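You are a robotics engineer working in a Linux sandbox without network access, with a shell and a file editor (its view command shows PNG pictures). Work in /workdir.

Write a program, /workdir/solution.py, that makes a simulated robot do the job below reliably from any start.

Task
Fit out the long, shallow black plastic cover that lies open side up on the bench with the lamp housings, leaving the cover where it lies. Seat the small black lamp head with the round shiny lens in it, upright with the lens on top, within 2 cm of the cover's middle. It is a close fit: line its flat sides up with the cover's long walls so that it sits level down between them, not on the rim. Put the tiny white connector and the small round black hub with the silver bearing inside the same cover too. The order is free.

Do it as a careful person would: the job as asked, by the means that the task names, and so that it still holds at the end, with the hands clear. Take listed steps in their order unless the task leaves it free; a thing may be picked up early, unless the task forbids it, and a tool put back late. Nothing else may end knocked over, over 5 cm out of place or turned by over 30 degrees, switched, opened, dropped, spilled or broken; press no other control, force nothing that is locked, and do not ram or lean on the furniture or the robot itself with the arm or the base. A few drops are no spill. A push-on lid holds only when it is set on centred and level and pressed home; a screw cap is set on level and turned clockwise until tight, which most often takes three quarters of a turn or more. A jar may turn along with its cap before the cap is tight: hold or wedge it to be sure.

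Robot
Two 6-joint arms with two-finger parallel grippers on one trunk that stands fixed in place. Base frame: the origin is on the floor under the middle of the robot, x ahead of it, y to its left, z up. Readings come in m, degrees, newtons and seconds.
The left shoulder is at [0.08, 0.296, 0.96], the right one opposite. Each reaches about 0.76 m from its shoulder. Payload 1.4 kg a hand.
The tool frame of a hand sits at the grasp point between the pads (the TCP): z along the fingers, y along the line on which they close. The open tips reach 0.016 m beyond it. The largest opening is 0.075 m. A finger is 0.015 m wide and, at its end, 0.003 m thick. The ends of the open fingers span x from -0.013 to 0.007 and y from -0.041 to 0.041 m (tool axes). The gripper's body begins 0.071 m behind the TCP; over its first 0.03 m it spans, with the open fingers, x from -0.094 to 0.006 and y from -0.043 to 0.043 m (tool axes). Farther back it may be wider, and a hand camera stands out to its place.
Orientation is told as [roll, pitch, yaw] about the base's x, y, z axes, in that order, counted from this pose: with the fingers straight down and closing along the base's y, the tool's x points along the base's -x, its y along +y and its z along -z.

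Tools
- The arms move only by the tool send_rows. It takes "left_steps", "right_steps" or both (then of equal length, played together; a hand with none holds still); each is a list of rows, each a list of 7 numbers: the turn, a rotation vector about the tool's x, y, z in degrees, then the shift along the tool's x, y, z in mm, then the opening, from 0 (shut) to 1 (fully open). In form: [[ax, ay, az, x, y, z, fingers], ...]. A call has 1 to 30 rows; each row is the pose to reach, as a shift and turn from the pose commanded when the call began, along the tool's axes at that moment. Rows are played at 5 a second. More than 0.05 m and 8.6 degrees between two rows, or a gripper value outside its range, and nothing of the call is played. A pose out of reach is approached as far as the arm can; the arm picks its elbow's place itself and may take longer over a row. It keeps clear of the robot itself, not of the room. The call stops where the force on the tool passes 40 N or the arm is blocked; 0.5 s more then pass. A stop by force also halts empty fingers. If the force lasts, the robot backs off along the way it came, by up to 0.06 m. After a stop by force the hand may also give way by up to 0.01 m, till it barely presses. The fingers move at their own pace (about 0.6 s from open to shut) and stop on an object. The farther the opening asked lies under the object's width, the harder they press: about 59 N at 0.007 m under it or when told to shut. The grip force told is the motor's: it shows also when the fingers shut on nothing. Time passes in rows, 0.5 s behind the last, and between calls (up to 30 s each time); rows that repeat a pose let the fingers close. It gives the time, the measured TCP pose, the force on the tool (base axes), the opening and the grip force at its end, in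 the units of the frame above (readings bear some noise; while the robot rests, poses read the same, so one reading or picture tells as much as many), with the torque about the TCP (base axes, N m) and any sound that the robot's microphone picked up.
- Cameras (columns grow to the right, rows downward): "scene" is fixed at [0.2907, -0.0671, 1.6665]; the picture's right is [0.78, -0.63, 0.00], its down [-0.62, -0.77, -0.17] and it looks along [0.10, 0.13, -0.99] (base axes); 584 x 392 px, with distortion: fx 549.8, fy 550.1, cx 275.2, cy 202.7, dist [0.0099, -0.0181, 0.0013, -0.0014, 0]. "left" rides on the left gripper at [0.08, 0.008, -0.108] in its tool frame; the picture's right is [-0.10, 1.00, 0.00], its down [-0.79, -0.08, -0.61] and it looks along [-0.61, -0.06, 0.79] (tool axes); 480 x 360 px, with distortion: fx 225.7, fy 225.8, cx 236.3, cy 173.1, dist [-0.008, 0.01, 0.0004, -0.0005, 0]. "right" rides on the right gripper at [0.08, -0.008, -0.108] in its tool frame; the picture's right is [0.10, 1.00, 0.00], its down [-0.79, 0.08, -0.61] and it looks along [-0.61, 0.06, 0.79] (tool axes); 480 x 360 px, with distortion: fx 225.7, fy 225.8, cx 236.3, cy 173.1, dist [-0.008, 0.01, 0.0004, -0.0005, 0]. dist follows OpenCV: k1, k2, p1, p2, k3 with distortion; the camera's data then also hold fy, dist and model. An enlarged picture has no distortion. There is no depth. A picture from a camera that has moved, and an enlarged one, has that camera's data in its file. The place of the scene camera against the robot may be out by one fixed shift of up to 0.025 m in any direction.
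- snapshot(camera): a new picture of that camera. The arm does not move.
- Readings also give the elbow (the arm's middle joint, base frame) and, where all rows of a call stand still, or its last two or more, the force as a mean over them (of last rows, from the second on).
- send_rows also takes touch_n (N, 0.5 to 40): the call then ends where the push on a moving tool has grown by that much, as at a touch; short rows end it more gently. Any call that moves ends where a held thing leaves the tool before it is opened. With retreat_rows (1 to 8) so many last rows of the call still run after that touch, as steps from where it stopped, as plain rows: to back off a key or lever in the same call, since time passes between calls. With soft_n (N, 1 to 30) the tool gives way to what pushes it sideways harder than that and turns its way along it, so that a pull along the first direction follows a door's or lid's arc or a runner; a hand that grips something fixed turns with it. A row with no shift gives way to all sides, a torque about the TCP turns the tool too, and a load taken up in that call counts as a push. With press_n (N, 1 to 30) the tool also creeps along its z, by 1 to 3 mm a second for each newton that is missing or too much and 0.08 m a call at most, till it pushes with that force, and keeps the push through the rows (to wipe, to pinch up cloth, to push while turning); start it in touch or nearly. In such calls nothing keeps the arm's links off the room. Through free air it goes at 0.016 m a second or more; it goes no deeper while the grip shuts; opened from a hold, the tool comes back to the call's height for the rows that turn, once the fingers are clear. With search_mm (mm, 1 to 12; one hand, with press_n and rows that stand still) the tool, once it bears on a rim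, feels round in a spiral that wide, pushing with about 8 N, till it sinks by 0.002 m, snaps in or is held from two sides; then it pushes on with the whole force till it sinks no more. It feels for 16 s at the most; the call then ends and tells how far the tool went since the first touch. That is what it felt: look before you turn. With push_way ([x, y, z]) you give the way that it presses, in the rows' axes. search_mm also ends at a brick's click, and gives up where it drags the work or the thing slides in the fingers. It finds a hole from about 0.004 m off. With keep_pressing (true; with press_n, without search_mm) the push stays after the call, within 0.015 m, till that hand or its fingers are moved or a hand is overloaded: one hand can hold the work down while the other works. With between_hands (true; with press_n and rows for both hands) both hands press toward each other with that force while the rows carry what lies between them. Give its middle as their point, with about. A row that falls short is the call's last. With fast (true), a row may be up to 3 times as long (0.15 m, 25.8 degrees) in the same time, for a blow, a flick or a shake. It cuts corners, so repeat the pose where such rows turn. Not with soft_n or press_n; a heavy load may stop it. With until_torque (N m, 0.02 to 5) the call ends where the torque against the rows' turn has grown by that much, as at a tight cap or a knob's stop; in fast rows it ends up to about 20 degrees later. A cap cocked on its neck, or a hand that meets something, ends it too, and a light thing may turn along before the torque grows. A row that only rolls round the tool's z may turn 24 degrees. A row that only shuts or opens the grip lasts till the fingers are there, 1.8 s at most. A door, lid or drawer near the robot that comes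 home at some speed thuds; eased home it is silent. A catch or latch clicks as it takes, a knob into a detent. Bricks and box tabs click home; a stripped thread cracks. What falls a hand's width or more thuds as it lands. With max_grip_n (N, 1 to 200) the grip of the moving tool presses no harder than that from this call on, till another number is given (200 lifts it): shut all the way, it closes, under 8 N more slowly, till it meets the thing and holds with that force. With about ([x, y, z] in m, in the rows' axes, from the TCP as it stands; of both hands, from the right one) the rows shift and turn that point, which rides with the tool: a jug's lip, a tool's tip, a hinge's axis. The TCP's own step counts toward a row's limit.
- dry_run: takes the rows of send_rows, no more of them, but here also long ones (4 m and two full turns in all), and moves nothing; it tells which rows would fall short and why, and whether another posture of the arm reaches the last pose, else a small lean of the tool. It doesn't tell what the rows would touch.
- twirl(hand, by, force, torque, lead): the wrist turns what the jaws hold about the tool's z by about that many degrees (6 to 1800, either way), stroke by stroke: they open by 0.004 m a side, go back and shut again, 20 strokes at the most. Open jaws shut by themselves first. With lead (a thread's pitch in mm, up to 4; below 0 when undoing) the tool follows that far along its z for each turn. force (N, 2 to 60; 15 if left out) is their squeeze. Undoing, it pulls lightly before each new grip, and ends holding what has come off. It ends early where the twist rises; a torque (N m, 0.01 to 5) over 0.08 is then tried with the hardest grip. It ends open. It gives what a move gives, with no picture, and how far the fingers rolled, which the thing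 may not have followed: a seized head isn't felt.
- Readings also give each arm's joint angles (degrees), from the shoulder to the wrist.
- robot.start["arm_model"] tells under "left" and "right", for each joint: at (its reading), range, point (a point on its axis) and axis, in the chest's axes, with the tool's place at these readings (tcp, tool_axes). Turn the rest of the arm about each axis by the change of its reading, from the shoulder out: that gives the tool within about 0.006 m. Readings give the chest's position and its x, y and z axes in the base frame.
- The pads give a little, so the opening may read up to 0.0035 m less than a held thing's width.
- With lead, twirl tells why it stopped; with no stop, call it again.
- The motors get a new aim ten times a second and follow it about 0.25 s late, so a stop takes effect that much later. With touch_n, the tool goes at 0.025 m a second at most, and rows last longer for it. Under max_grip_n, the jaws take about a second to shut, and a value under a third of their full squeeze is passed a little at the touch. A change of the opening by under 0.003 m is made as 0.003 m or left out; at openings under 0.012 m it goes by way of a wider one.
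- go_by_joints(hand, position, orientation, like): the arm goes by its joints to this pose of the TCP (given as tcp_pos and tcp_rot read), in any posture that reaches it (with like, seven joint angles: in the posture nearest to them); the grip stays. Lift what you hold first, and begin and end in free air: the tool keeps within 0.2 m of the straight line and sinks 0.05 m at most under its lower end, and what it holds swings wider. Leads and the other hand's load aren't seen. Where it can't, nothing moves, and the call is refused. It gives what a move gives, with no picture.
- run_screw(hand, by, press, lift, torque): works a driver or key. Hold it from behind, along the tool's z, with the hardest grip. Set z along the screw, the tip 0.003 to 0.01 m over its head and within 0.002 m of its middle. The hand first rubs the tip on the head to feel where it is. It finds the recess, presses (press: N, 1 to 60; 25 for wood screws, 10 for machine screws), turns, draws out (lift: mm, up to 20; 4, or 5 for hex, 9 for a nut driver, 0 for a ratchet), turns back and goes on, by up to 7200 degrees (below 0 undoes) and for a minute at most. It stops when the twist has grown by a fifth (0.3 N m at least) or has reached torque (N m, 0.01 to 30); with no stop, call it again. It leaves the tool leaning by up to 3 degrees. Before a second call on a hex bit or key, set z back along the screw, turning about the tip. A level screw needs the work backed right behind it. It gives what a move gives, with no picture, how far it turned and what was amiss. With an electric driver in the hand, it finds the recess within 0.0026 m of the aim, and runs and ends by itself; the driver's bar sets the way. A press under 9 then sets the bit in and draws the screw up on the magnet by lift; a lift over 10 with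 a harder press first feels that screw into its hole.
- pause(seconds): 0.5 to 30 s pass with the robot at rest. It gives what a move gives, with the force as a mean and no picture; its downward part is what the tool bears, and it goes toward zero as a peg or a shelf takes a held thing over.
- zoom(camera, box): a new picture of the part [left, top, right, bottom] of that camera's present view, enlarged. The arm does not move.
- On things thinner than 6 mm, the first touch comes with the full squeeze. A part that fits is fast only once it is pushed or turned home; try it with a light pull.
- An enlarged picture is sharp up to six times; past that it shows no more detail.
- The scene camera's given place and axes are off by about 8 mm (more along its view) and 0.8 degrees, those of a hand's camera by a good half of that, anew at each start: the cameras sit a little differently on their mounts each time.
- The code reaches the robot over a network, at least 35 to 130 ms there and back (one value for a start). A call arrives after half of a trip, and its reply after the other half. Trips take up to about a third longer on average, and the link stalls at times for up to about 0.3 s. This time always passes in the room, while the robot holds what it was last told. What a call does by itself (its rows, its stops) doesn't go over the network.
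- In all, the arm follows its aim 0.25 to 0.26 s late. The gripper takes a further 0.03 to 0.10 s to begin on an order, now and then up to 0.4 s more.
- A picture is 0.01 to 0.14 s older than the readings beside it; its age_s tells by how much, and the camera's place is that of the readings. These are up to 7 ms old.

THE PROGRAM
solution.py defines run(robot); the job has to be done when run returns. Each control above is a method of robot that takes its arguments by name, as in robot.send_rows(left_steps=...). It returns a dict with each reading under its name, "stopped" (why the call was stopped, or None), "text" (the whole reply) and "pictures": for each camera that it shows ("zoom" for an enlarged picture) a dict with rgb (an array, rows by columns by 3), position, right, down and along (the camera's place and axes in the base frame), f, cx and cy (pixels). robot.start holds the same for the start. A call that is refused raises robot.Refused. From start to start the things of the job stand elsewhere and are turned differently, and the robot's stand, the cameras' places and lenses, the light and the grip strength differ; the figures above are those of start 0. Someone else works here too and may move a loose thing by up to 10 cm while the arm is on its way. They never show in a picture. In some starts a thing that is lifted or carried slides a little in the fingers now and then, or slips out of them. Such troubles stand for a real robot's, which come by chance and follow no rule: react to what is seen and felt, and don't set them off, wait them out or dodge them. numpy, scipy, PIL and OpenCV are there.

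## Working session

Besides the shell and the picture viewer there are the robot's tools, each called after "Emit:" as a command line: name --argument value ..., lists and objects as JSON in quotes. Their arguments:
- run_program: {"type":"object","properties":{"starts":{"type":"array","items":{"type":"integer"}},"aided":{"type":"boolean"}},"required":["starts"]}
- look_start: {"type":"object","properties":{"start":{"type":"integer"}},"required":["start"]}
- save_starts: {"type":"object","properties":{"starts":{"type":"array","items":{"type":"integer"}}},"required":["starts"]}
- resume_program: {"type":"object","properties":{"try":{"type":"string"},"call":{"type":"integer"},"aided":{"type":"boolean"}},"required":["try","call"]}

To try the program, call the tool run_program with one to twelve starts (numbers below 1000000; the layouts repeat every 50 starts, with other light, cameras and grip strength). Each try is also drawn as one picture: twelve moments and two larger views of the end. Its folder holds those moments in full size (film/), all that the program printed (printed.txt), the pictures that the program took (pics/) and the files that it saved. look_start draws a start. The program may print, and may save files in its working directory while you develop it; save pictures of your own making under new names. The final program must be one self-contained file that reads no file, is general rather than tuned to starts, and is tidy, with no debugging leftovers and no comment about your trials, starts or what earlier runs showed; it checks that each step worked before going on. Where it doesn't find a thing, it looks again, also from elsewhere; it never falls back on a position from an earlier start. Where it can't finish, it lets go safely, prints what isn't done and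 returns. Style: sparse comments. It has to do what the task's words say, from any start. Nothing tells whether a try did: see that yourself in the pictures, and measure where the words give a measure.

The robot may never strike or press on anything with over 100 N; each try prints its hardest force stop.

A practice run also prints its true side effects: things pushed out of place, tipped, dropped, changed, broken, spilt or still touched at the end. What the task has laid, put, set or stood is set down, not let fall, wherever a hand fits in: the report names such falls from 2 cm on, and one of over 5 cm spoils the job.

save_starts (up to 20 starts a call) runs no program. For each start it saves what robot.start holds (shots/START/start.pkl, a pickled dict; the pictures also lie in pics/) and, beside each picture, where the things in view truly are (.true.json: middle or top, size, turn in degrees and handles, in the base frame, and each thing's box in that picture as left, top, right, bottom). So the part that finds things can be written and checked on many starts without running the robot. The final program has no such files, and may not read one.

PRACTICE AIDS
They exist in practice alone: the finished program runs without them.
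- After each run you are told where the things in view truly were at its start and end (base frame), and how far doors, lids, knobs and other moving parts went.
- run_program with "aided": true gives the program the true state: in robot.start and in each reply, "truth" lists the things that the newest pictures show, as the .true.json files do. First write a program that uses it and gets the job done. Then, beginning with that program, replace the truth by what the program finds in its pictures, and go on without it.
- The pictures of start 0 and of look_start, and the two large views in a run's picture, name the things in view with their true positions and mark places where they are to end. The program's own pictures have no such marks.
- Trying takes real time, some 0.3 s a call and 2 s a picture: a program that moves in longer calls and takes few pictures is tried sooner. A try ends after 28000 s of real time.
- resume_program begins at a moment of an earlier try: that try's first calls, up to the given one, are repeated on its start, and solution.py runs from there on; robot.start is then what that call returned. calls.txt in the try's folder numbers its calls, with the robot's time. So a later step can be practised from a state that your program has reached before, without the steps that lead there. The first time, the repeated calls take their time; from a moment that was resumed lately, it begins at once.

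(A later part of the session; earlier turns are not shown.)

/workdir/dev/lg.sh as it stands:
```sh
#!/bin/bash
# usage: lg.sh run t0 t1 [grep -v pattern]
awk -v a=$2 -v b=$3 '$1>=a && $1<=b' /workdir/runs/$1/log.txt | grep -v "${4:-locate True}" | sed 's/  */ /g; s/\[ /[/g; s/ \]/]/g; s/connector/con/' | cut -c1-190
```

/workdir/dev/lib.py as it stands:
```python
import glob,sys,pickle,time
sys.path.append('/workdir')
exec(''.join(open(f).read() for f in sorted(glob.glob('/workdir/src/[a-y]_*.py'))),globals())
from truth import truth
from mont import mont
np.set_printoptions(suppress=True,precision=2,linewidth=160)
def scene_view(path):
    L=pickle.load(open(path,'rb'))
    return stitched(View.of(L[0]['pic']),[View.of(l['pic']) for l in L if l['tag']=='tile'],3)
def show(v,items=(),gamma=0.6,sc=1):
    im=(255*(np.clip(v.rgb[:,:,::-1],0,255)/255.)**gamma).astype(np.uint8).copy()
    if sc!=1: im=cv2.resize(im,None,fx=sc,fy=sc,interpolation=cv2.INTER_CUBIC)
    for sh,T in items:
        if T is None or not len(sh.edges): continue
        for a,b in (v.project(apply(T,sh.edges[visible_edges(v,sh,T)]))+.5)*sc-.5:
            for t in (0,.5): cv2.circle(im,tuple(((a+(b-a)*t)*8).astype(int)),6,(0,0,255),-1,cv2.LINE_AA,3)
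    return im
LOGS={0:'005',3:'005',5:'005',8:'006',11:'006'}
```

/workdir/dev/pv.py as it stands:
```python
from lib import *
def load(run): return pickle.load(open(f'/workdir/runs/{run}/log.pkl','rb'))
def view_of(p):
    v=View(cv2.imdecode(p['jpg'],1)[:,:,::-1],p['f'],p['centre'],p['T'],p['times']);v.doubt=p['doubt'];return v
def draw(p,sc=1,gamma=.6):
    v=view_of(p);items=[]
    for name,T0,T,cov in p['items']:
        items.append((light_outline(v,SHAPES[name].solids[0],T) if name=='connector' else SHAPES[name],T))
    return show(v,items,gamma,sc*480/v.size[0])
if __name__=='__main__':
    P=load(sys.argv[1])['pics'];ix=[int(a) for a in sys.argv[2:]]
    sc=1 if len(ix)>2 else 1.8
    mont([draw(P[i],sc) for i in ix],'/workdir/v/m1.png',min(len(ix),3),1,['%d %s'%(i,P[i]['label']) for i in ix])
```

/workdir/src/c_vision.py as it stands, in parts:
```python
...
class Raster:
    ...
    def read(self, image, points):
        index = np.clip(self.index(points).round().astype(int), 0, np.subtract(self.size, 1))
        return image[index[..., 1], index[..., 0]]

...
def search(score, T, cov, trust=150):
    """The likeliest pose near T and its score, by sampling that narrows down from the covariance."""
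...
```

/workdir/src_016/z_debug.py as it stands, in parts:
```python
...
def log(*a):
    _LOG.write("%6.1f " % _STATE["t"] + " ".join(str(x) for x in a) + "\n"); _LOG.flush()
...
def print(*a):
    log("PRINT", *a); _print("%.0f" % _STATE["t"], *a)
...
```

```bash
cd /workdir && for d in runs/019_* runs/020_*; do python - $d <<'E'
import sys,re,numpy as np
L=open(sys.argv[1]+'/log.txt').read().split('\n')
for i,l in enumerate(L):
    if 'LETGO lamp' in l and 'rel' in l:
        prev=[x for x in L[i-45:i] if (' lamp ' in x and 'rel' in x) or ' move' in x or 'trim' in x]
        out=[];last=None
        for x in prev:
            if ' move' in x: last='M'
            elif 'trim' in x: last='T'
            elif last:
                t=re.search(r'tilt (\d+) z \[\s*([\d.]+)',x);r=re.search(r'rel \[(.*)\]',x).group(1).split()
                out.append('%s y%.1f t%s z%s'%(last,float(r[1]),t.group(1),t.group(2)));last=None
        t=re.search(r'tilt (\d+)',l);r=re.search(r'rel \[(.*)\]',l).group(1).split()
        mv=[x for x in prev if ' move' in x][-1]
        print(sys.argv[1][5:].ljust(12),' | '.join(out[-4:]),'=> y',r[1],'t',t.group(1),re.search(r'r\[(.*?)\]',l).group(1).split()[2],re.search(r'F (.*)',mv).group(1))
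E
done
```

```text
Traceback (most recent call last):
  File "<stdin>", line 15, in <module>
AttributeError: 'NoneType' object has no attribute 'group'
Traceback (most recent call last):
  File "<stdin>", line 15, in <module>
AttributeError: 'NoneType' object has no attribute 'group'
Traceback (most recent call last):
  File "<stdin>", line 15, in <module>
AttributeError: 'NoneType' object has no attribute 'group'
Traceback (most recent call last):
  File "<stdin>", line 15, in <module>
AttributeError: 'NoneType' object has no attribute 'group'
Traceback (most recent call last):
  File "<stdin>", line 15, in <module>
AttributeError: 'NoneType' object has no attribute 'group'
Traceback (most recent call last):
  File "<stdin>", line 15, in <module>
AttributeError: 'NoneType' object has no attribute 'group'
Traceback (most recent call last):
  File "<stdin>", line 15, in <module>
AttributeError: 'NoneType' object has no attribute 'group'
Traceback (most recent call last):
  File "<stdin>", line 15, in <module>
AttributeError: 'NoneType' object has no attribute 'group'
Traceback (most recent call last):
  File "<stdin>", line 15, in <module>
AttributeError: 'NoneType' object has no attribute 'group'
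Traceback (most recent call last):
  File "<stdin>", line 15, in <module>
AttributeError: 'NoneType' object has no attribute 'group'
Traceback (most recent call last):
  File "<stdin>", line 15, in <module>
AttributeError: 'NoneType' object has no attribute 'group'
Traceback (most recent call last):
  File "<stdin>", line 15, in <module>
AttributeError: 'NoneType' object has no attribute 'group'
```

```bash
cd /workdir && dev/lg.sh 020_start31 103 122 'locate True\|fit .* cover' | cut -c1-200; cd dev; python pv.py 020_start31 8 9 11 13 15 17 19 20 23
```

```text
 104.2 jaws 0 0.0105 22.2
 104.2 fit #8 con 0.68 [437.3 -18. -0.1] r[0.1 0.1 169.7] moved [0.3 -0.3 0.9] | true [425. -21.] yaw 171.0 tilt 0 z [1. 7.]
 104.2 fit #9 con 0.70 [439.5 -18.6 -0.8] r[0.1 0.1 169.7] moved [2.6 -0.8 0.3] | true [425. -21.] yaw 171.0 tilt 0 z [1. 7.]
 104.2 grip [8.3 0. 17.3] in cover [208.1 38.3 -1.1] r[0.1 0.1 -1.8]
 106.2 move #69 l [432.5 -16.1 56.7] r[0. -40. -12.4] miss [1.7 -2.8 1.9] [-0.5 -0.3 0.2] open 10.5 F [-1.1, -0.3, -2.3]
 106.2 fit #10 con 0.64 [438.2 -21.4 40.1] r[0.5 0.4 167.8] moved [0.3 -0.2 0.9] | true [427. -25.] yaw 169.0 tilt 1 z [41. 47.]
 106.2 fit #11 con 0.64 [437.6 -21.2 40.5] r[0.5 0.4 167.8] moved [-0.3 -0. 1.2] | true [427. -25.] yaw 169.0 tilt 1 z [41. 47.]
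 106.2 grip [8.3 0. 17.3] in cover [206.7 41.6 39.3] r[0.5 0.4 -3.7]
 108.8 move #72 l [470. 43.7 56.5] r[-0.6 -42. -17.3] miss [1.5 -1.7 1.1] [0.1 -0.4 -0.1] open 10.5 F [2.2, -5.0, -1.2]
 108.8 fit #12 con 0.83 [476.7 37.1 39.9] r[1.2 2. 162.2] moved [0.3 -0.1 0.9] | true [464. 35.] yaw 163.0 tilt 2 z [40. 47.]
 108.8 fit #13 con 0.83 [476.4 37.2 40.2] r[1.2 2. 162.2] moved [0. -0. 1.2] | true [464. 35.] yaw 163.0 tilt 2 z [40. 47.]
 108.8 grip [8.3 0. 17.3] in cover [177.2 -21.9 39.] r[1.2 2. -9.4]
 111.3 move #75 l [543.2 12.2 56.1] r[-1. -46. -30.6] miss [0.1 0.3 1.1] [-0.2 -0.2 0.] open 10.5 F [-4.4, 2.4, 2.3]
 111.3 fit #14 con 0.47 [548.6 6.4 39.4] r[1.8 6.4 148.8] moved [0.4 -0.2 0.9] | true [536. 6.] yaw 150.0 tilt 6 z [39. 47.] rel [102.1 -2.6 43.]
 111.3 fit #15 con 0.58 [549.1 6.7 45.3] r[1.8 6.4 148.8] moved [0.9 0.1 6.9] | true [536. 6.] yaw 150.0 tilt 6 z [39. 47.] rel [102.1 -2.6 43.]
 111.3 grip [2.9 0.4 13.1] in cover [100.8 -2.4 45.3] r[1.8 6.4 -22.7]
 114.1 move #78 l [616.4 -19.3 48.6] r[0. -50. -45.] miss [2.3 0.3 1.1] [-0.3 -0.3 0.2] open 10.5 F [-6.3, 3.3, 1.2]
 114.1 fit #16 con 0.44 [624.7 -25. 38.4] r[1.2 10.4 135.3] moved [0.5 0.6 0.3] | true [612. -25.] yaw 137.0 tilt 10 z [31. 40.] rel [22.9 18.9 35.]
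 114.1 fit #17 con 0.49 [624.2 -26.4 45.] r[1.2 10.4 135.3] moved [0.1 -0.7 6.8] | true [612. -25.] yaw 137.0 tilt 10 z [31. 40.] rel [22.9 18.9 35.]
 114.1 grip [2.9 0.4 13.1] in cover [21.8 18.6 38.1] r[1.2 10.4 -36.3]
 114.1 fit #19 con 0.44 [624.7 -24.8 38.5] r[1.2 10.5 135.3] moved [0.6 0.6 0.3] | true [612. -25.] yaw 137.0 tilt 10 z [31. 40.] rel [22.9 18.9 35.]
 114.1 fit #20 con 0.48 [624.1 -26.2 45.1] r[1.2 10.5 135.3] moved [0. -0.8 6.8] | true [612. -25.] yaw 137.0 tilt 10 z [31. 40.] rel [22.9 18.9 35.]
 114.1 grip [2.9 0.4 13.1] in cover [22.4 17.9 38.3] r[1.2 10.5 -36.3]
 116.8 trim [-1.2 0. -6.3]
 116.8 fit #22 con 0.44 [624.7 -24.8 38.5] r[1.3 10.6 135.3] moved [0.5 0.6 0.3] | true [612. -25.] yaw 137.0 tilt 10 z [31. 40.] rel [22.9 18.9 35.]
 116.8 fit #23 con 0.49 [624.2 -26.2 45.1] r[1.3 10.6 135.3] moved [0. -0.8 6.8] | true [612. -25.] yaw 137.0 tilt 10 z [31. 40.] rel [22.9 18.9 35.]
 116.8 grip [2.9 0.4 13.1] in cover [22.2 17.9 38.2] r[1.3 10.6 -36.3]
 119.5 move #86 l [616.8 -19.6 27.6] r[-1.9 -50.6 -43.4] miss [-0. -0.1 0.8] [-0. 0. -0.2] open 10.5 F [-0.4, 0.4, 1.5]
 119.5 fit #25 con 0.33 [623.1 -25.2 18.1] r[1.2 10.4 135.] moved [-0.1 0.1 0.5] | true [611. -24.] yaw 136.0 tilt 10 z [10. 20.] rel [24. 18.1 15.]
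 119.5 fit #26 con 0.76 [623. -25.8 26.3] r[1.2 10.4 135.] moved [-0.2 -0.5 8.7] | true [611. -24.] yaw 136.0 tilt 10 z [10. 20.] rel [24. 18.1 15.]
 119.5 grip [-4. -0.3 7.8] in cover [23.4 18.6 26.3] r[1.2 10.4 -36.5]
 121.8 move #89 l [617.1 -18.9 12.4] r[-1.9 -50.4 -43.7] miss [1.7 -0.6 8.1] [-0.3 -0.6 0.1] open 10.5 F [-4.2, 1.9, 7.4]
 121.8 fit #28 con 0.00 [624.3 -26.2 19.8] r[1.1 11.3 135.1] moved [0. 0. 0.] | true [613. -25.] yaw 136.0 tilt 11 z [4. 13.] rel [23. 17.9 9.]
 121.8 fit #29 con 0.46 [625.4 -23.4 15.8] r[1.1 11.3 135.1] moved [1.1 2.9 -4.1] | true [613. -25.] yaw 136.0 tilt 11 z [4. 13.] rel [23. 17.9 9.]
 121.8 grip [-4. -0.3 7.8] in cover [22. 18.5 19.8] r[1.1 11.3 -36.5]
```

View /workdir/v/m1.png

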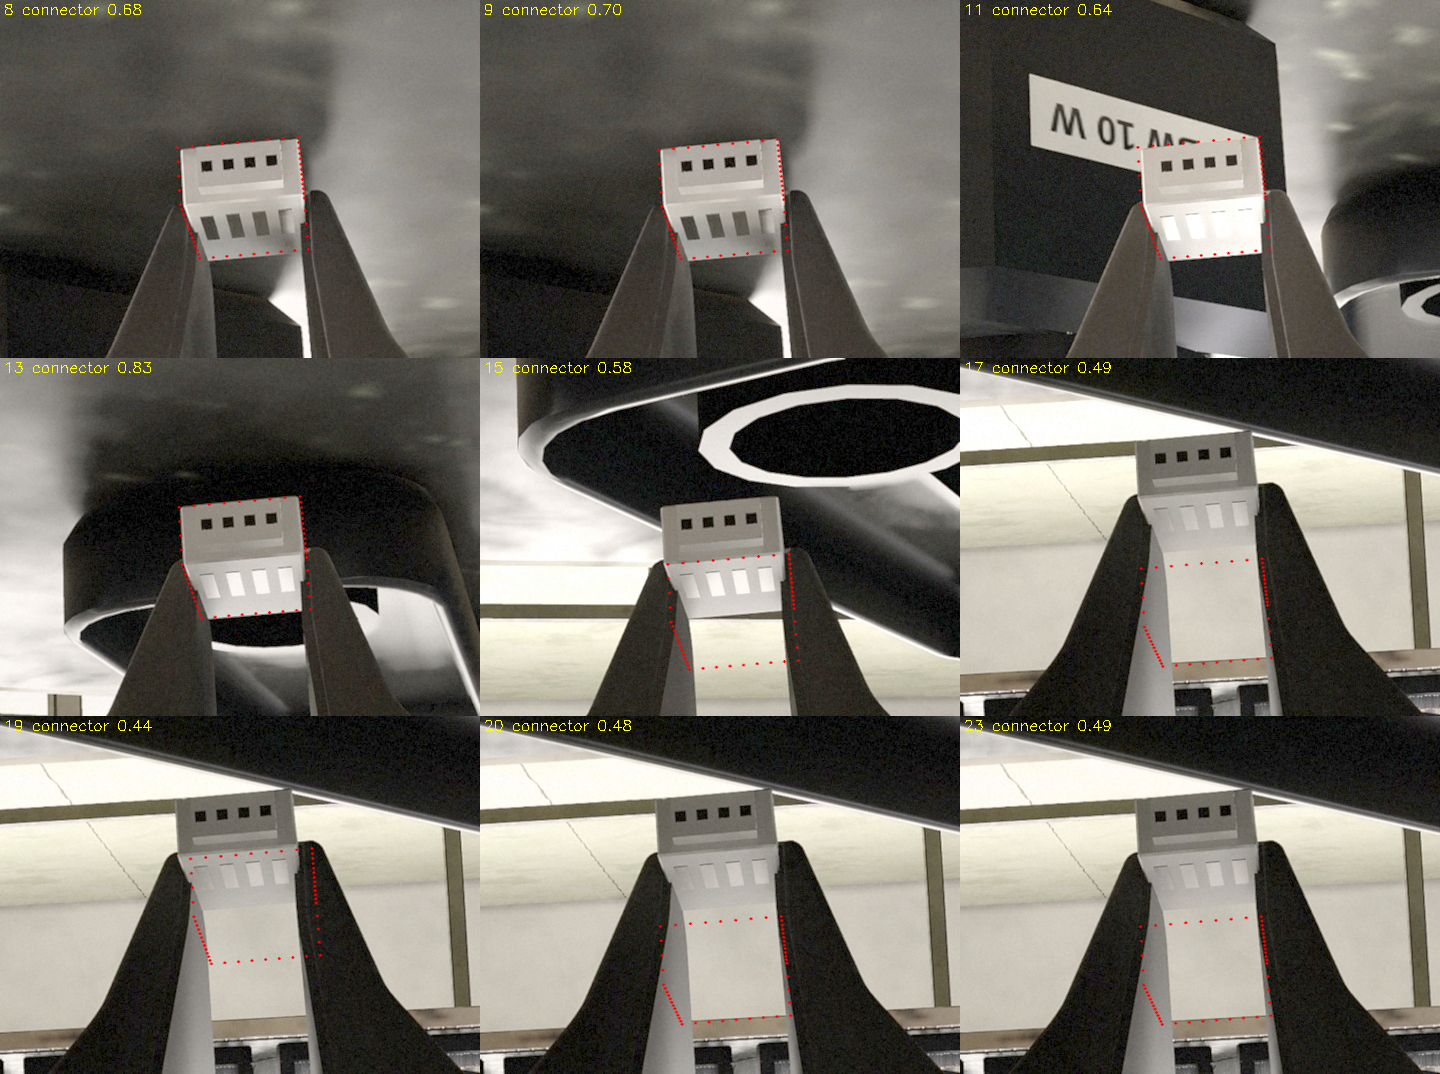

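```bash
cd /workdir && cat dev/t3.py; cat > dev/rel.py <<'E'
import sys,re,numpy as np
for d in sys.argv[1:]:
  L=open(d+'/log.txt').read().split('\n')
  for i,l in enumerate(L):
    if 'LETGO lamp' in l and 'rel' in l:
        prev=[x for x in L[i-60:i] if (' lamp ' in x and 'rel' in x) or ' move #' in x or 'trim' in x]
        out=[];last=None
        for x in prev:
            if ' move #' in x: last='M'
            elif 'trim' in x: last='T'
            elif last:
                t=re.search(r'tilt (\d+) z \[\s*([\d.]+)',x);r=re.search(r'rel \[(.*)\]',x).group(1).split()
                out.append('%s y%4.1f t%s z%s'%(last,float(r[1]),t.group(1),t.group(2)[:-1]));last=None
        t=re.search(r'tilt (\d+)',l);r=re.search(r'rel \[(.*)\]',l).group(1).split()
        mv=[x for x in prev if ' move #' in x][-1]
        hd=float(re.search(r'r\[(.*?)\]',mv).group(1).split()[2]);cy=float(re.findall(r'cover .*?r\[(.*?)\]',[x for x in L[:i] if 'fit' in x and ' cover ' in x][-1])[0].split()[2])
        print(d[5:].ljust(12),' | '.join(out[-4:]),'=> y',r[1],'t',t.group(1),'along' if abs(np.cos(np.radians(hd-cy)))>.7 else 'across',re.search(r'F (.*)',mv).group(1))
E
python dev/rel.py runs/018_* runs/019_* runs/020_*
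```

```text
from lib import *
class Rb: pass
def fake(s):
    TR=truth(s);r=Rb();r.start=pickle.load(open(f'../shots/{s}/start.pkl','rb'))
    sc=Scene(r);w=View.of(r.start['pictures']['scene']);v=stitched(w,[],3)
    b=Bench(v);sc.bench=b
    for n in('cover','lamp','hub','connector'): sc.things[n]=upright(*TR[n]['centre'][:2],TR[n]['yaw']*DEG)
    b.coloured=COARSE.outline(upright(*TR['tape']['centre'][:2],0),circle(35)) if 'tape' in TR else b.coloured&False
    for h in TR['housings']: sc.housings.blue|=COARSE.outline(upright(*h['centre'][:2],h['yaw']*DEG),oblong(h['size'][0]*500,h['size'][1]*500))
    b.usable=b.mat
    return sc,[Arm(r,'left'),Arm(r,'right')]
if __name__=='__main__':
  for s in [int(a) for a in sys.argv[1:]] or range(40):
    sc,arms=fake(s);o='%2d'%s;t0=time.time();rel=set()
    for k in range(6):
        todo=[n for n in PARTS if not sc.is_done(n)]
        if not todo: break
        p=next_plan(sc,arms,todo)
        if p is None: o+=' | NONE '+str(todo);break
        if not p.onto: rel.add(p.name)
        G=sc.things[p.name]@p.hold
        sc.things[p.name]=sc.things['cover']@p.spot if p.onto else p.spot
        E=sc.things[p.name]@p.hold
        if p.onto and p.name=='connector': sc.things[p.name][2,3]=BENCH+FLOOR
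        o+=' | %s %s %.1f L%d s%.1f/%.1f %s%s'%(p.name[:3],p.arm.hand[0],p.cost,round(-angles_of(G)[1]/DEG),p.arm.strain(G),p.arm.strain(E),np.round(p.spot[:3,3]*1000).astype(int) if p.onto else 'RELAY',' HIGH' if p.height>OVER_RIM else '')
    print(o,'t%.0f'%(time.time()-t0),flush=True)
019_start0   T y 0.9 t6 z15 | M y 0.9 t6 z12 | M y 1.5 t5 z11 | T y 1.5 t5 z11 => y 5.8 t 7 along [4.1, -0.4, 0.1]
019_start0   M y-2.7 t5 z14 | T y 1.6 t6 z12 | M y 1.5 t5 z11 | T y 1.5 t5 z11 => y 5.8 t 4 along [1.5, -0.2, -0.2]
019_start4   M y 2.0 t3 z14 | T y-1.2 t4 z14 | M y-1.2 t4 z11 | T y-1.2 t4 z11 => y -4.8 t 3 along [1.2, 0.4, 3.3]
020_start1   M y-3.4 t4 z15 | T y 1.1 t5 z14 | M y 1.6 t6 z11 | T y 0.7 t6 z11 => y 4.8 t 4 along [-4.5, -2.7, 0.3]
020_start13  M y 1.9 t4 z16 | T y-1.6 t5 z14 | M y-1.0 t5 z11 | T y-1.6 t5 z11 => y -6. t 7 along [0.5, 0.1, -1.3]
020_start15  M y-1.8 t3 z17 | T y 1.6 t5 z11 | M y 0.0 t4 z11 | T y 1.4 t4 z11 => y 7.8 t 13 across [1.4, -2.3, -1.5]
020_start15  T y 0.5 t8 z14 | M y-0.1 t8 z12 | M y-0.2 t8 z12 | T y-0.2 t9 z12 => y 8.6 t 20 along [-1.9, -1.7, 2.9]
020_start15  M y-3.8 t4 z16 | T y 1.3 t5 z12 | M y 0.5 t5 z11 | T y 1.2 t5 z11 => y 4. t 3 along [-2.7, -1.8, 1.3]
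020_start16  M y 3.0 t5 z14 | T y-0.1 t6 z11 | M y 1.8 t6 z10 | T y 0.8 t6 z10 => y -3.3 t 1 along [5.7, 1.5, -1.6]
020_start2   T y 2.2 t5 z12 | M y 1.2 t5 z12 | M y 1.2 t4 z11 | T y 2.2 t4 z11 => y 5.2 t 4 along [10.2, 1.8, -0.6]
020_start20  M y-2.8 t4 z14 | T y 0.7 t5 z12 | M y 0.7 t5 z11 | T y 0.7 t5 z11 => y 4.9 t 5 along [5.5, 1.4, 1.8]
020_start29  M y 2.1 t4 z15 | T y-0.8 t5 z12 | M y-0.2 t5 z11 | T y-0.9 t5 z11 => y -5.1 t 5 along [4.0, 1.6, 0.8]
020_start3   M y 2.3 t4 z16 | T y-2.2 t5 z13 | M y-1.5 t5 z11 | T y-0.6 t5 z11 => y -4.7 t 4 along [6.0, 1.2, 1.8]
020_start31  M y 2.4 t5 z13 | T y-0.6 t6 z11 | M y-0.6 t6 z11 | T y-1.3 t6 z11 => y -5.3 t 5 along [8.2, -6.0, -2.1]
020_start32  T y 1.9 t4 z17 | M y-1.0 t3 z12 | M y-1.4 t3 z12 | T y-1.4 t3 z12 => y -5.6 t 7 along [-2.0, 0.6, 2.3]
```

```bash
cd /workdir && cat /tmp/exp.py; grep -h "EXP\|PRINT" runs/018_*/log.txt runs/017_*/log.txt | cut -c1-220 | head -60; cd dev; python t3.py 31 15 32
```

```text
def _run(robot):
    global OFF_WALL
    job = Job(robot)
    for arm in job.arms:
        arm.park(); arm.calibrate()
    job.scene.survey()
    for k, (pre, relax) in enumerate([(4, 1), (0, 1), (4, 0), (0, 0), (4, 1), (0, 1), (4, 0), (0, 0)]):
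        OFF_WALL = pre * DEG
        def let_go(self):
            arm = self.arm
            def rec(tag):
                self.look("cover") if arm.load else robot.snapshot(camera=arm.hand)
                log("EXP", pre, relax, tag, ps(raised(self.scene.in_cover(arm.pose @ arm.grip), .75)), _tr("lamp").split("]", 1)[1], "F", _STATE["last"].get(arm.hand + "_wrist_force"))
            log("EXP hand", np.degrees(angles_of(self.scene.in_cover(arm.pose))))
            rec("held")
            if relax:
                arm.relax(); rec("relaxed")
            self.scene.things[self.name] = arm.pose @ arm.grip
            arm.load = None
            arm.set_jaws(arm.opening + self.grip.release); rec("open")
        Errand.let_go = let_go
        planner = Planner(job.scene, "lamp")
        planner.seats = lambda: [(0, job.scene.things["cover"] @ upright(6 * MM, 0, 0, RIB))]
        errand = Errand(job.scene, planner.best(job.arms, job.scene.things["lamp"], planner.seats(), "cover"))
        try:
            errand.run()
        except Setback as e:
            print(e); errand.give_up()
        errand.withdraw(); job.scene.survey()
        log("EXP end", ps(raised(job.scene.in_cover(job.scene.things["lamp"]), .75)), _tr("lamp").split("]", 1)[1])
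  74.1 PRINT the right hand does not get to its place
  84.2 EXP end [ 14.6 -96.2   0. ] r[  0.    0.  161.1]  yaw -54.0 tilt 0 z [ 0. 56.]
 156.7 EXP hand [  1.5 -39.6 179.8]
 164.0 EXP 0 1 held [ 4.3 -2.7 13.4] r[   1.2    0.3 -179.2]  yaw -46.0 tilt 1 z [12. 70.] rel [ 4.4 -2.6 41. ] F None
 165.6 EXP 0 1 relaxed [ 4.2 -2.5 13.3] r[   1.2    0.4 -179.2]  yaw -46.0 tilt 1 z [12. 70.] rel [ 3.6 -1.9 41. ] F None
 168.2 EXP 0 1 open [ 4.  -2.5 13.4] r[   1.1    0.3 -179.3]  yaw -47.0 tilt 7 z [10. 72.] rel [ 3.8 -4.8 41. ] F None
 178.1 EXP end [ 4.7 -4.4 13.8] r[  -8.2    0.6 -179.7]  yaw -48.0 tilt 10 z [ 8. 73.] rel [ 4.6 -6.8 40. ]
 249.1 EXP hand [  6.9 -34.7 176.5]
 249.1 EXP 4 0 held [ 4.3 -4.8 13.7] r[   5.6    0.2 -179.5]  yaw -48.0 tilt 6 z [11. 73.] rel [ 2.9 -1.3 42. ] F None
 252.6 EXP 4 0 open [ 4.1 -6.7 13.8] r[   6.     0.2 -179.2]  yaw -48.0 tilt 3 z [12. 70.] rel [ 2.4 -4.8 41. ] F None
 269.1 EXP end [ 3.5 -5.6 14.1] r[  -2.3    0.7 -178.9]  yaw -48.0 tilt 3 z [12. 70.] rel [ 2.4 -4.8 41. ]
 316.0 EXP hand [  2.8 -40.5 179.3]
 316.0 EXP 0 0 held [ 4.9 -5.1 12.3] r[   2.1   -0.5 -178.9]  yaw -47.0 tilt 1 z [13. 70.] rel [ 6.5 -3.3 41. ] F None
 319.4 EXP 0 0 open [ 4.8 -5.5 12. ] r[   2.2   -0.5 -179. ]  yaw -47.0 tilt 3 z [11. 70.] rel [ 6.5 -4.7 41. ] F None
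 329.3 EXP end [ 7.  -5.5 14.1] r[  -2.2    0.7 -179.6]  yaw -47.0 tilt 3 z [11. 70.] rel [ 6.5 -4.7 41. ]
 422.6 EXP hand [  7.2 -39.9 177.2]
 422.6 EXP 4 1 held [ 6.5 -6.8 13. ] r[   5.5   -0.1 -178.2]  yaw -45.0 tilt 5 z [11. 72.] rel [ 8.5  0.3 42. ] F None
 425.1 EXP 4 1 relaxed [ 6.7 -6.7 13.1] r[   5.5   -0.1 -178.3]  yaw -45.0 tilt 5 z [11. 72.] rel [ 7.8 -0.4 42. ] F None
 427.5 EXP 4 1 open [ 3.9 -6.  15.6] r[   5.3   -0.6 -178.3]  yaw -46.0 tilt 2 z [12. 70.] rel [ 7.9 -3.3 41. ] F None
 437.6 EXP end [ 8.6 -0.9 13.4] r[ -15.1    0.6 -179.6]  yaw -47.0 tilt 14 z [ 6. 74.] rel [ 8.  -7.5 40. ]
 486.5 EXP hand [  1.  -34.9 179.7]
 486.5 EXP 0 1 held [ 4.4 -3.9 13.3] r[   0.8    0.1 -179.7]  yaw -47.0 tilt 1 z [13. 69.] rel [ 2.2 -3.5 41. ] F None
 488.9 EXP 0 1 relaxed [ 5.6 -3.6 14.1] r[   0.8    0.5 -179.8]  yaw -47.0 tilt 1 z [13. 70.] rel [ 2.9 -2.7 42. ] F None
 491.4 EXP 0 1 open [ 3.3 -3.  15.3] r[   0.6    0.1 -179.7]  yaw -47.0 tilt 7 z [ 9. 72.] rel [ 3.  -5.6 41. ] F None
 507.7 EXP end [ 3.9 -3.2 13.3] r[  -7.1    0.6 -179.5]  yaw -47.0 tilt 7 z [ 9. 72.] rel [ 3.  -5.6 41. ]
 561.8 EXP hand [  6.6 -35.2 177.2]
 569.3 EXP 4 0 held [ 4.9 -4.2 13.5] r[   5.4   -0.4 -178.9]  yaw -45.0 tilt 5 z [11. 72.] rel [ 4.3 -1.3 41. ] F None
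 571.6 EXP 4 0 open [ 7.1 -6.  12.7] r[   5.9   -0.  -178.7]  yaw -46.0 tilt 3 z [11. 70.] rel [ 3.6 -4.9 41. ] F None
 581.3 EXP end [ 4.5 -5.2 13.9] r[  -2.7    0.3 -178.5]  yaw -46.0 tilt 3 z [11. 70.] rel [ 3.6 -4.9 41. ]
 648.1 EXP hand [  1.3 -34.8 179.4]
 648.1 EXP 0 0 held [ 5.4 -4.1 13.3] r[   1.1    0.2 -179.9]  yaw -46.0 tilt 2 z [12. 70.] rel [ 4.3 -4.2 41. ] F None
 651.2 EXP 0 0 open [ 4.9 -7.2 13.6] r[   1.7    0.1 -179.7]  yaw -46.0 tilt 5 z [11. 71.] rel [ 4.3 -5.6 41. ] F None
 661.2 EXP end [ 4.5 -3.9 13.5] r[  -5.     0.6 -179.9]  yaw -46.0 tilt 5 z [11. 71.] rel [ 4.3 -5.6 41. ]
  77.3 EXP hand [  6.  -20.1 178.2]
  77.3 EXP 4 1 held [ 6.  -4.7 13.7] r[   5.6   -0.1 -179.8]  yaw -145.0 tilt 6 z [11. 72.] rel [ 4.7 -2.  42. ] F None
  79.7 EXP 4 1 relaxed [ 6.1 -4.5 13.7] r[   5.5   -0.1 -179.6]  yaw -145.0 tilt 6 z [11. 72.] rel [ 5.2 -1.2 41. ] F None
  82.2 EXP 4 1 open [ 4.1 -4.2 13.9] r[   5.5   -0.5 -179.6]  yaw -145.0 tilt 2 z [12. 70.] rel [ 5.2 -4.8 41. ] F None
  91.2 EXP end [ 5.2 -4.2 12.5] r[ -2.2  -0.7 179.9]  yaw -145.0 tilt 2 z [12. 70.] rel [ 5.2 -4.8 41. ]
 131.1 EXP hand [  1.9 -19.6 179.5]
 131.1 EXP 0 1 held [ 4.6 -4.9 12.6] r[   1.8    0.4 -179.8]  yaw -145.0 tilt 2 z [13. 71.] rel [ 4.1 -2.9 42. ] F None
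 133.8 EXP 0 1 relaxed [ 4.6 -4.9 12.6] r[   1.7    0.4 -179.9]  yaw -145.0 tilt 2 z [13. 71.] rel [ 4.1 -2.9 42. ] F None
 136.4 EXP 0 1 open [ 4.1 -6.1 13. ] r[   1.7    0.4 -179.8]  yaw -145.0 tilt 7 z [ 9. 72.] rel [ 3.2 -5.9 41. ] F None
 145.4 EXP end [ 3.3 -2.7 12.9] r[  -8.5   -1.2 -179.4]  yaw -145.0 tilt 7 z [ 9. 72.] rel [ 3.2 -5.9 41. ]
 185.2 EXP hand [  6.2 -24.9 177.9]
 185.2 EXP 4 0 held [ 4.2 -4.4 13.5] r[   5.7   -0.  -179.5]  yaw -144.0 tilt 6 z [11. 73.] rel [ 3.9 -1.5 42. ] F None
 188.5 EXP 4 0 open [ 3.8 -5.7 13.6] r[   5.9   -0.2 -179.4]  yaw -144.0 tilt 3 z [11. 70.] rel [ 3.8 -5.1 41. ] F None
 197.5 EXP end [ 3.6 -3.4 12.7] r[  -3.6   -0.3 -179. ]  yaw -144.0 tilt 3 z [11. 70.] rel [ 3.8 -5.1 41. ]
 236.1 EXP hand [  1.1 -19.8 179.7]
 236.1 EXP 0 0 held [ 5.6 -4.7 13. ] r[   1.     0.2 -179.9]  yaw -145.0 tilt 1 z [13. 70.] rel [ 4.9 -3.4 41. ] F None
 239.6 EXP 0 0 open [ 5.1 -5.7 12.8] r[   1.2    0.2 -179.9]  yaw -145.0 tilt 6 z [10. 72.] rel [ 4.6 -5.7 41. ] F None
 248.9 EXP end [ 5.5 -3.2 12.8] r[  -6.7   -0.2 -179.4]  yaw -145.0 tilt 6 z [10. 72.] rel [ 4.6 -5.7 41. ]
 286.6 EXP hand [  5.5 -19.9 178.5]
 286.6 EXP 4 1 held [ 5.9 -4.6 13.9] r[   5.2    0.  -179.6]  yaw -145.0 tilt 5 z [11. 73.] rel [ 4.7 -2.  42. ] F None
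 289.3 EXP 4 1 relaxed [ 5.8 -4.6 14. ] r[   5.2   -0.  -179.6]  yaw -145.0 tilt 5 z [11. 73.] rel [ 4.7 -2.  42. ] F None
 291.9 EXP 4 1 open [ 5.7 -4.8 14.2] r[   5.2   -0.  -179.6]  yaw -145.0 tilt 3 z [11. 70.] rel [ 4.3 -4.3 41. ] F None
 301.1 EXP end [ 4.7 -3.2 12.7] r[  -5.7   -0.4 -179.6]  yaw -145.0 tilt 5 z [10. 71.] rel [ 4.6 -5.7 41. ]
 352.2 EXP hand [  1.4 -25.4 179.9]
 352.2 EXP 0 1 held [ 6. -4. 13.] r[   1.2   -0.4 -179.5]  yaw -144.0 tilt 2 z [12. 71.] rel [ 6.3 -3.2 41. ] F None
 354.8 EXP 0 1 relaxed [ 7.1 -3.9 13.1] r[   1.2   -0.2 -179.6]  yaw -144.0 tilt 2 z [13. 71.] rel [ 7.7 -3.  42. ] F None
 357.4 EXP 0 1 open [ 5.  -3.4 13.5] r[   1.1   -0.6 -179.5]  yaw -145.0 tilt 6 z [10. 71.] rel [ 6.8 -6.  41. ] F None
31 | hub r 7.0 L50 s0.5/0.9 [-44   9  13] | con r 12.0 L40 s0.0/0.4 [ 24 -19  12] HIGH | lam l 2.9 L50 s0.0/0.4 [ 8  0 13] t28
15 | con r 2.0 L15 s0.0/0.0 [-49 -19   4] | lam l 1.0 L40 s0.0/0.0 [ 8  0 13] | hub l 3.8 L50 s0.9/0.0 RELAY | hub r 6.9 L30 s0.0/0.0 [-44   9  13] t21
32 | con r 7.5 L10 s0.2/0.7 [-78 -16  13] | hub l 3.9 L45 s0.0/0.8 [-44   9  13] | lam r 4.1 L55 s0.0/0.0 [ 8  0 13] t13
```

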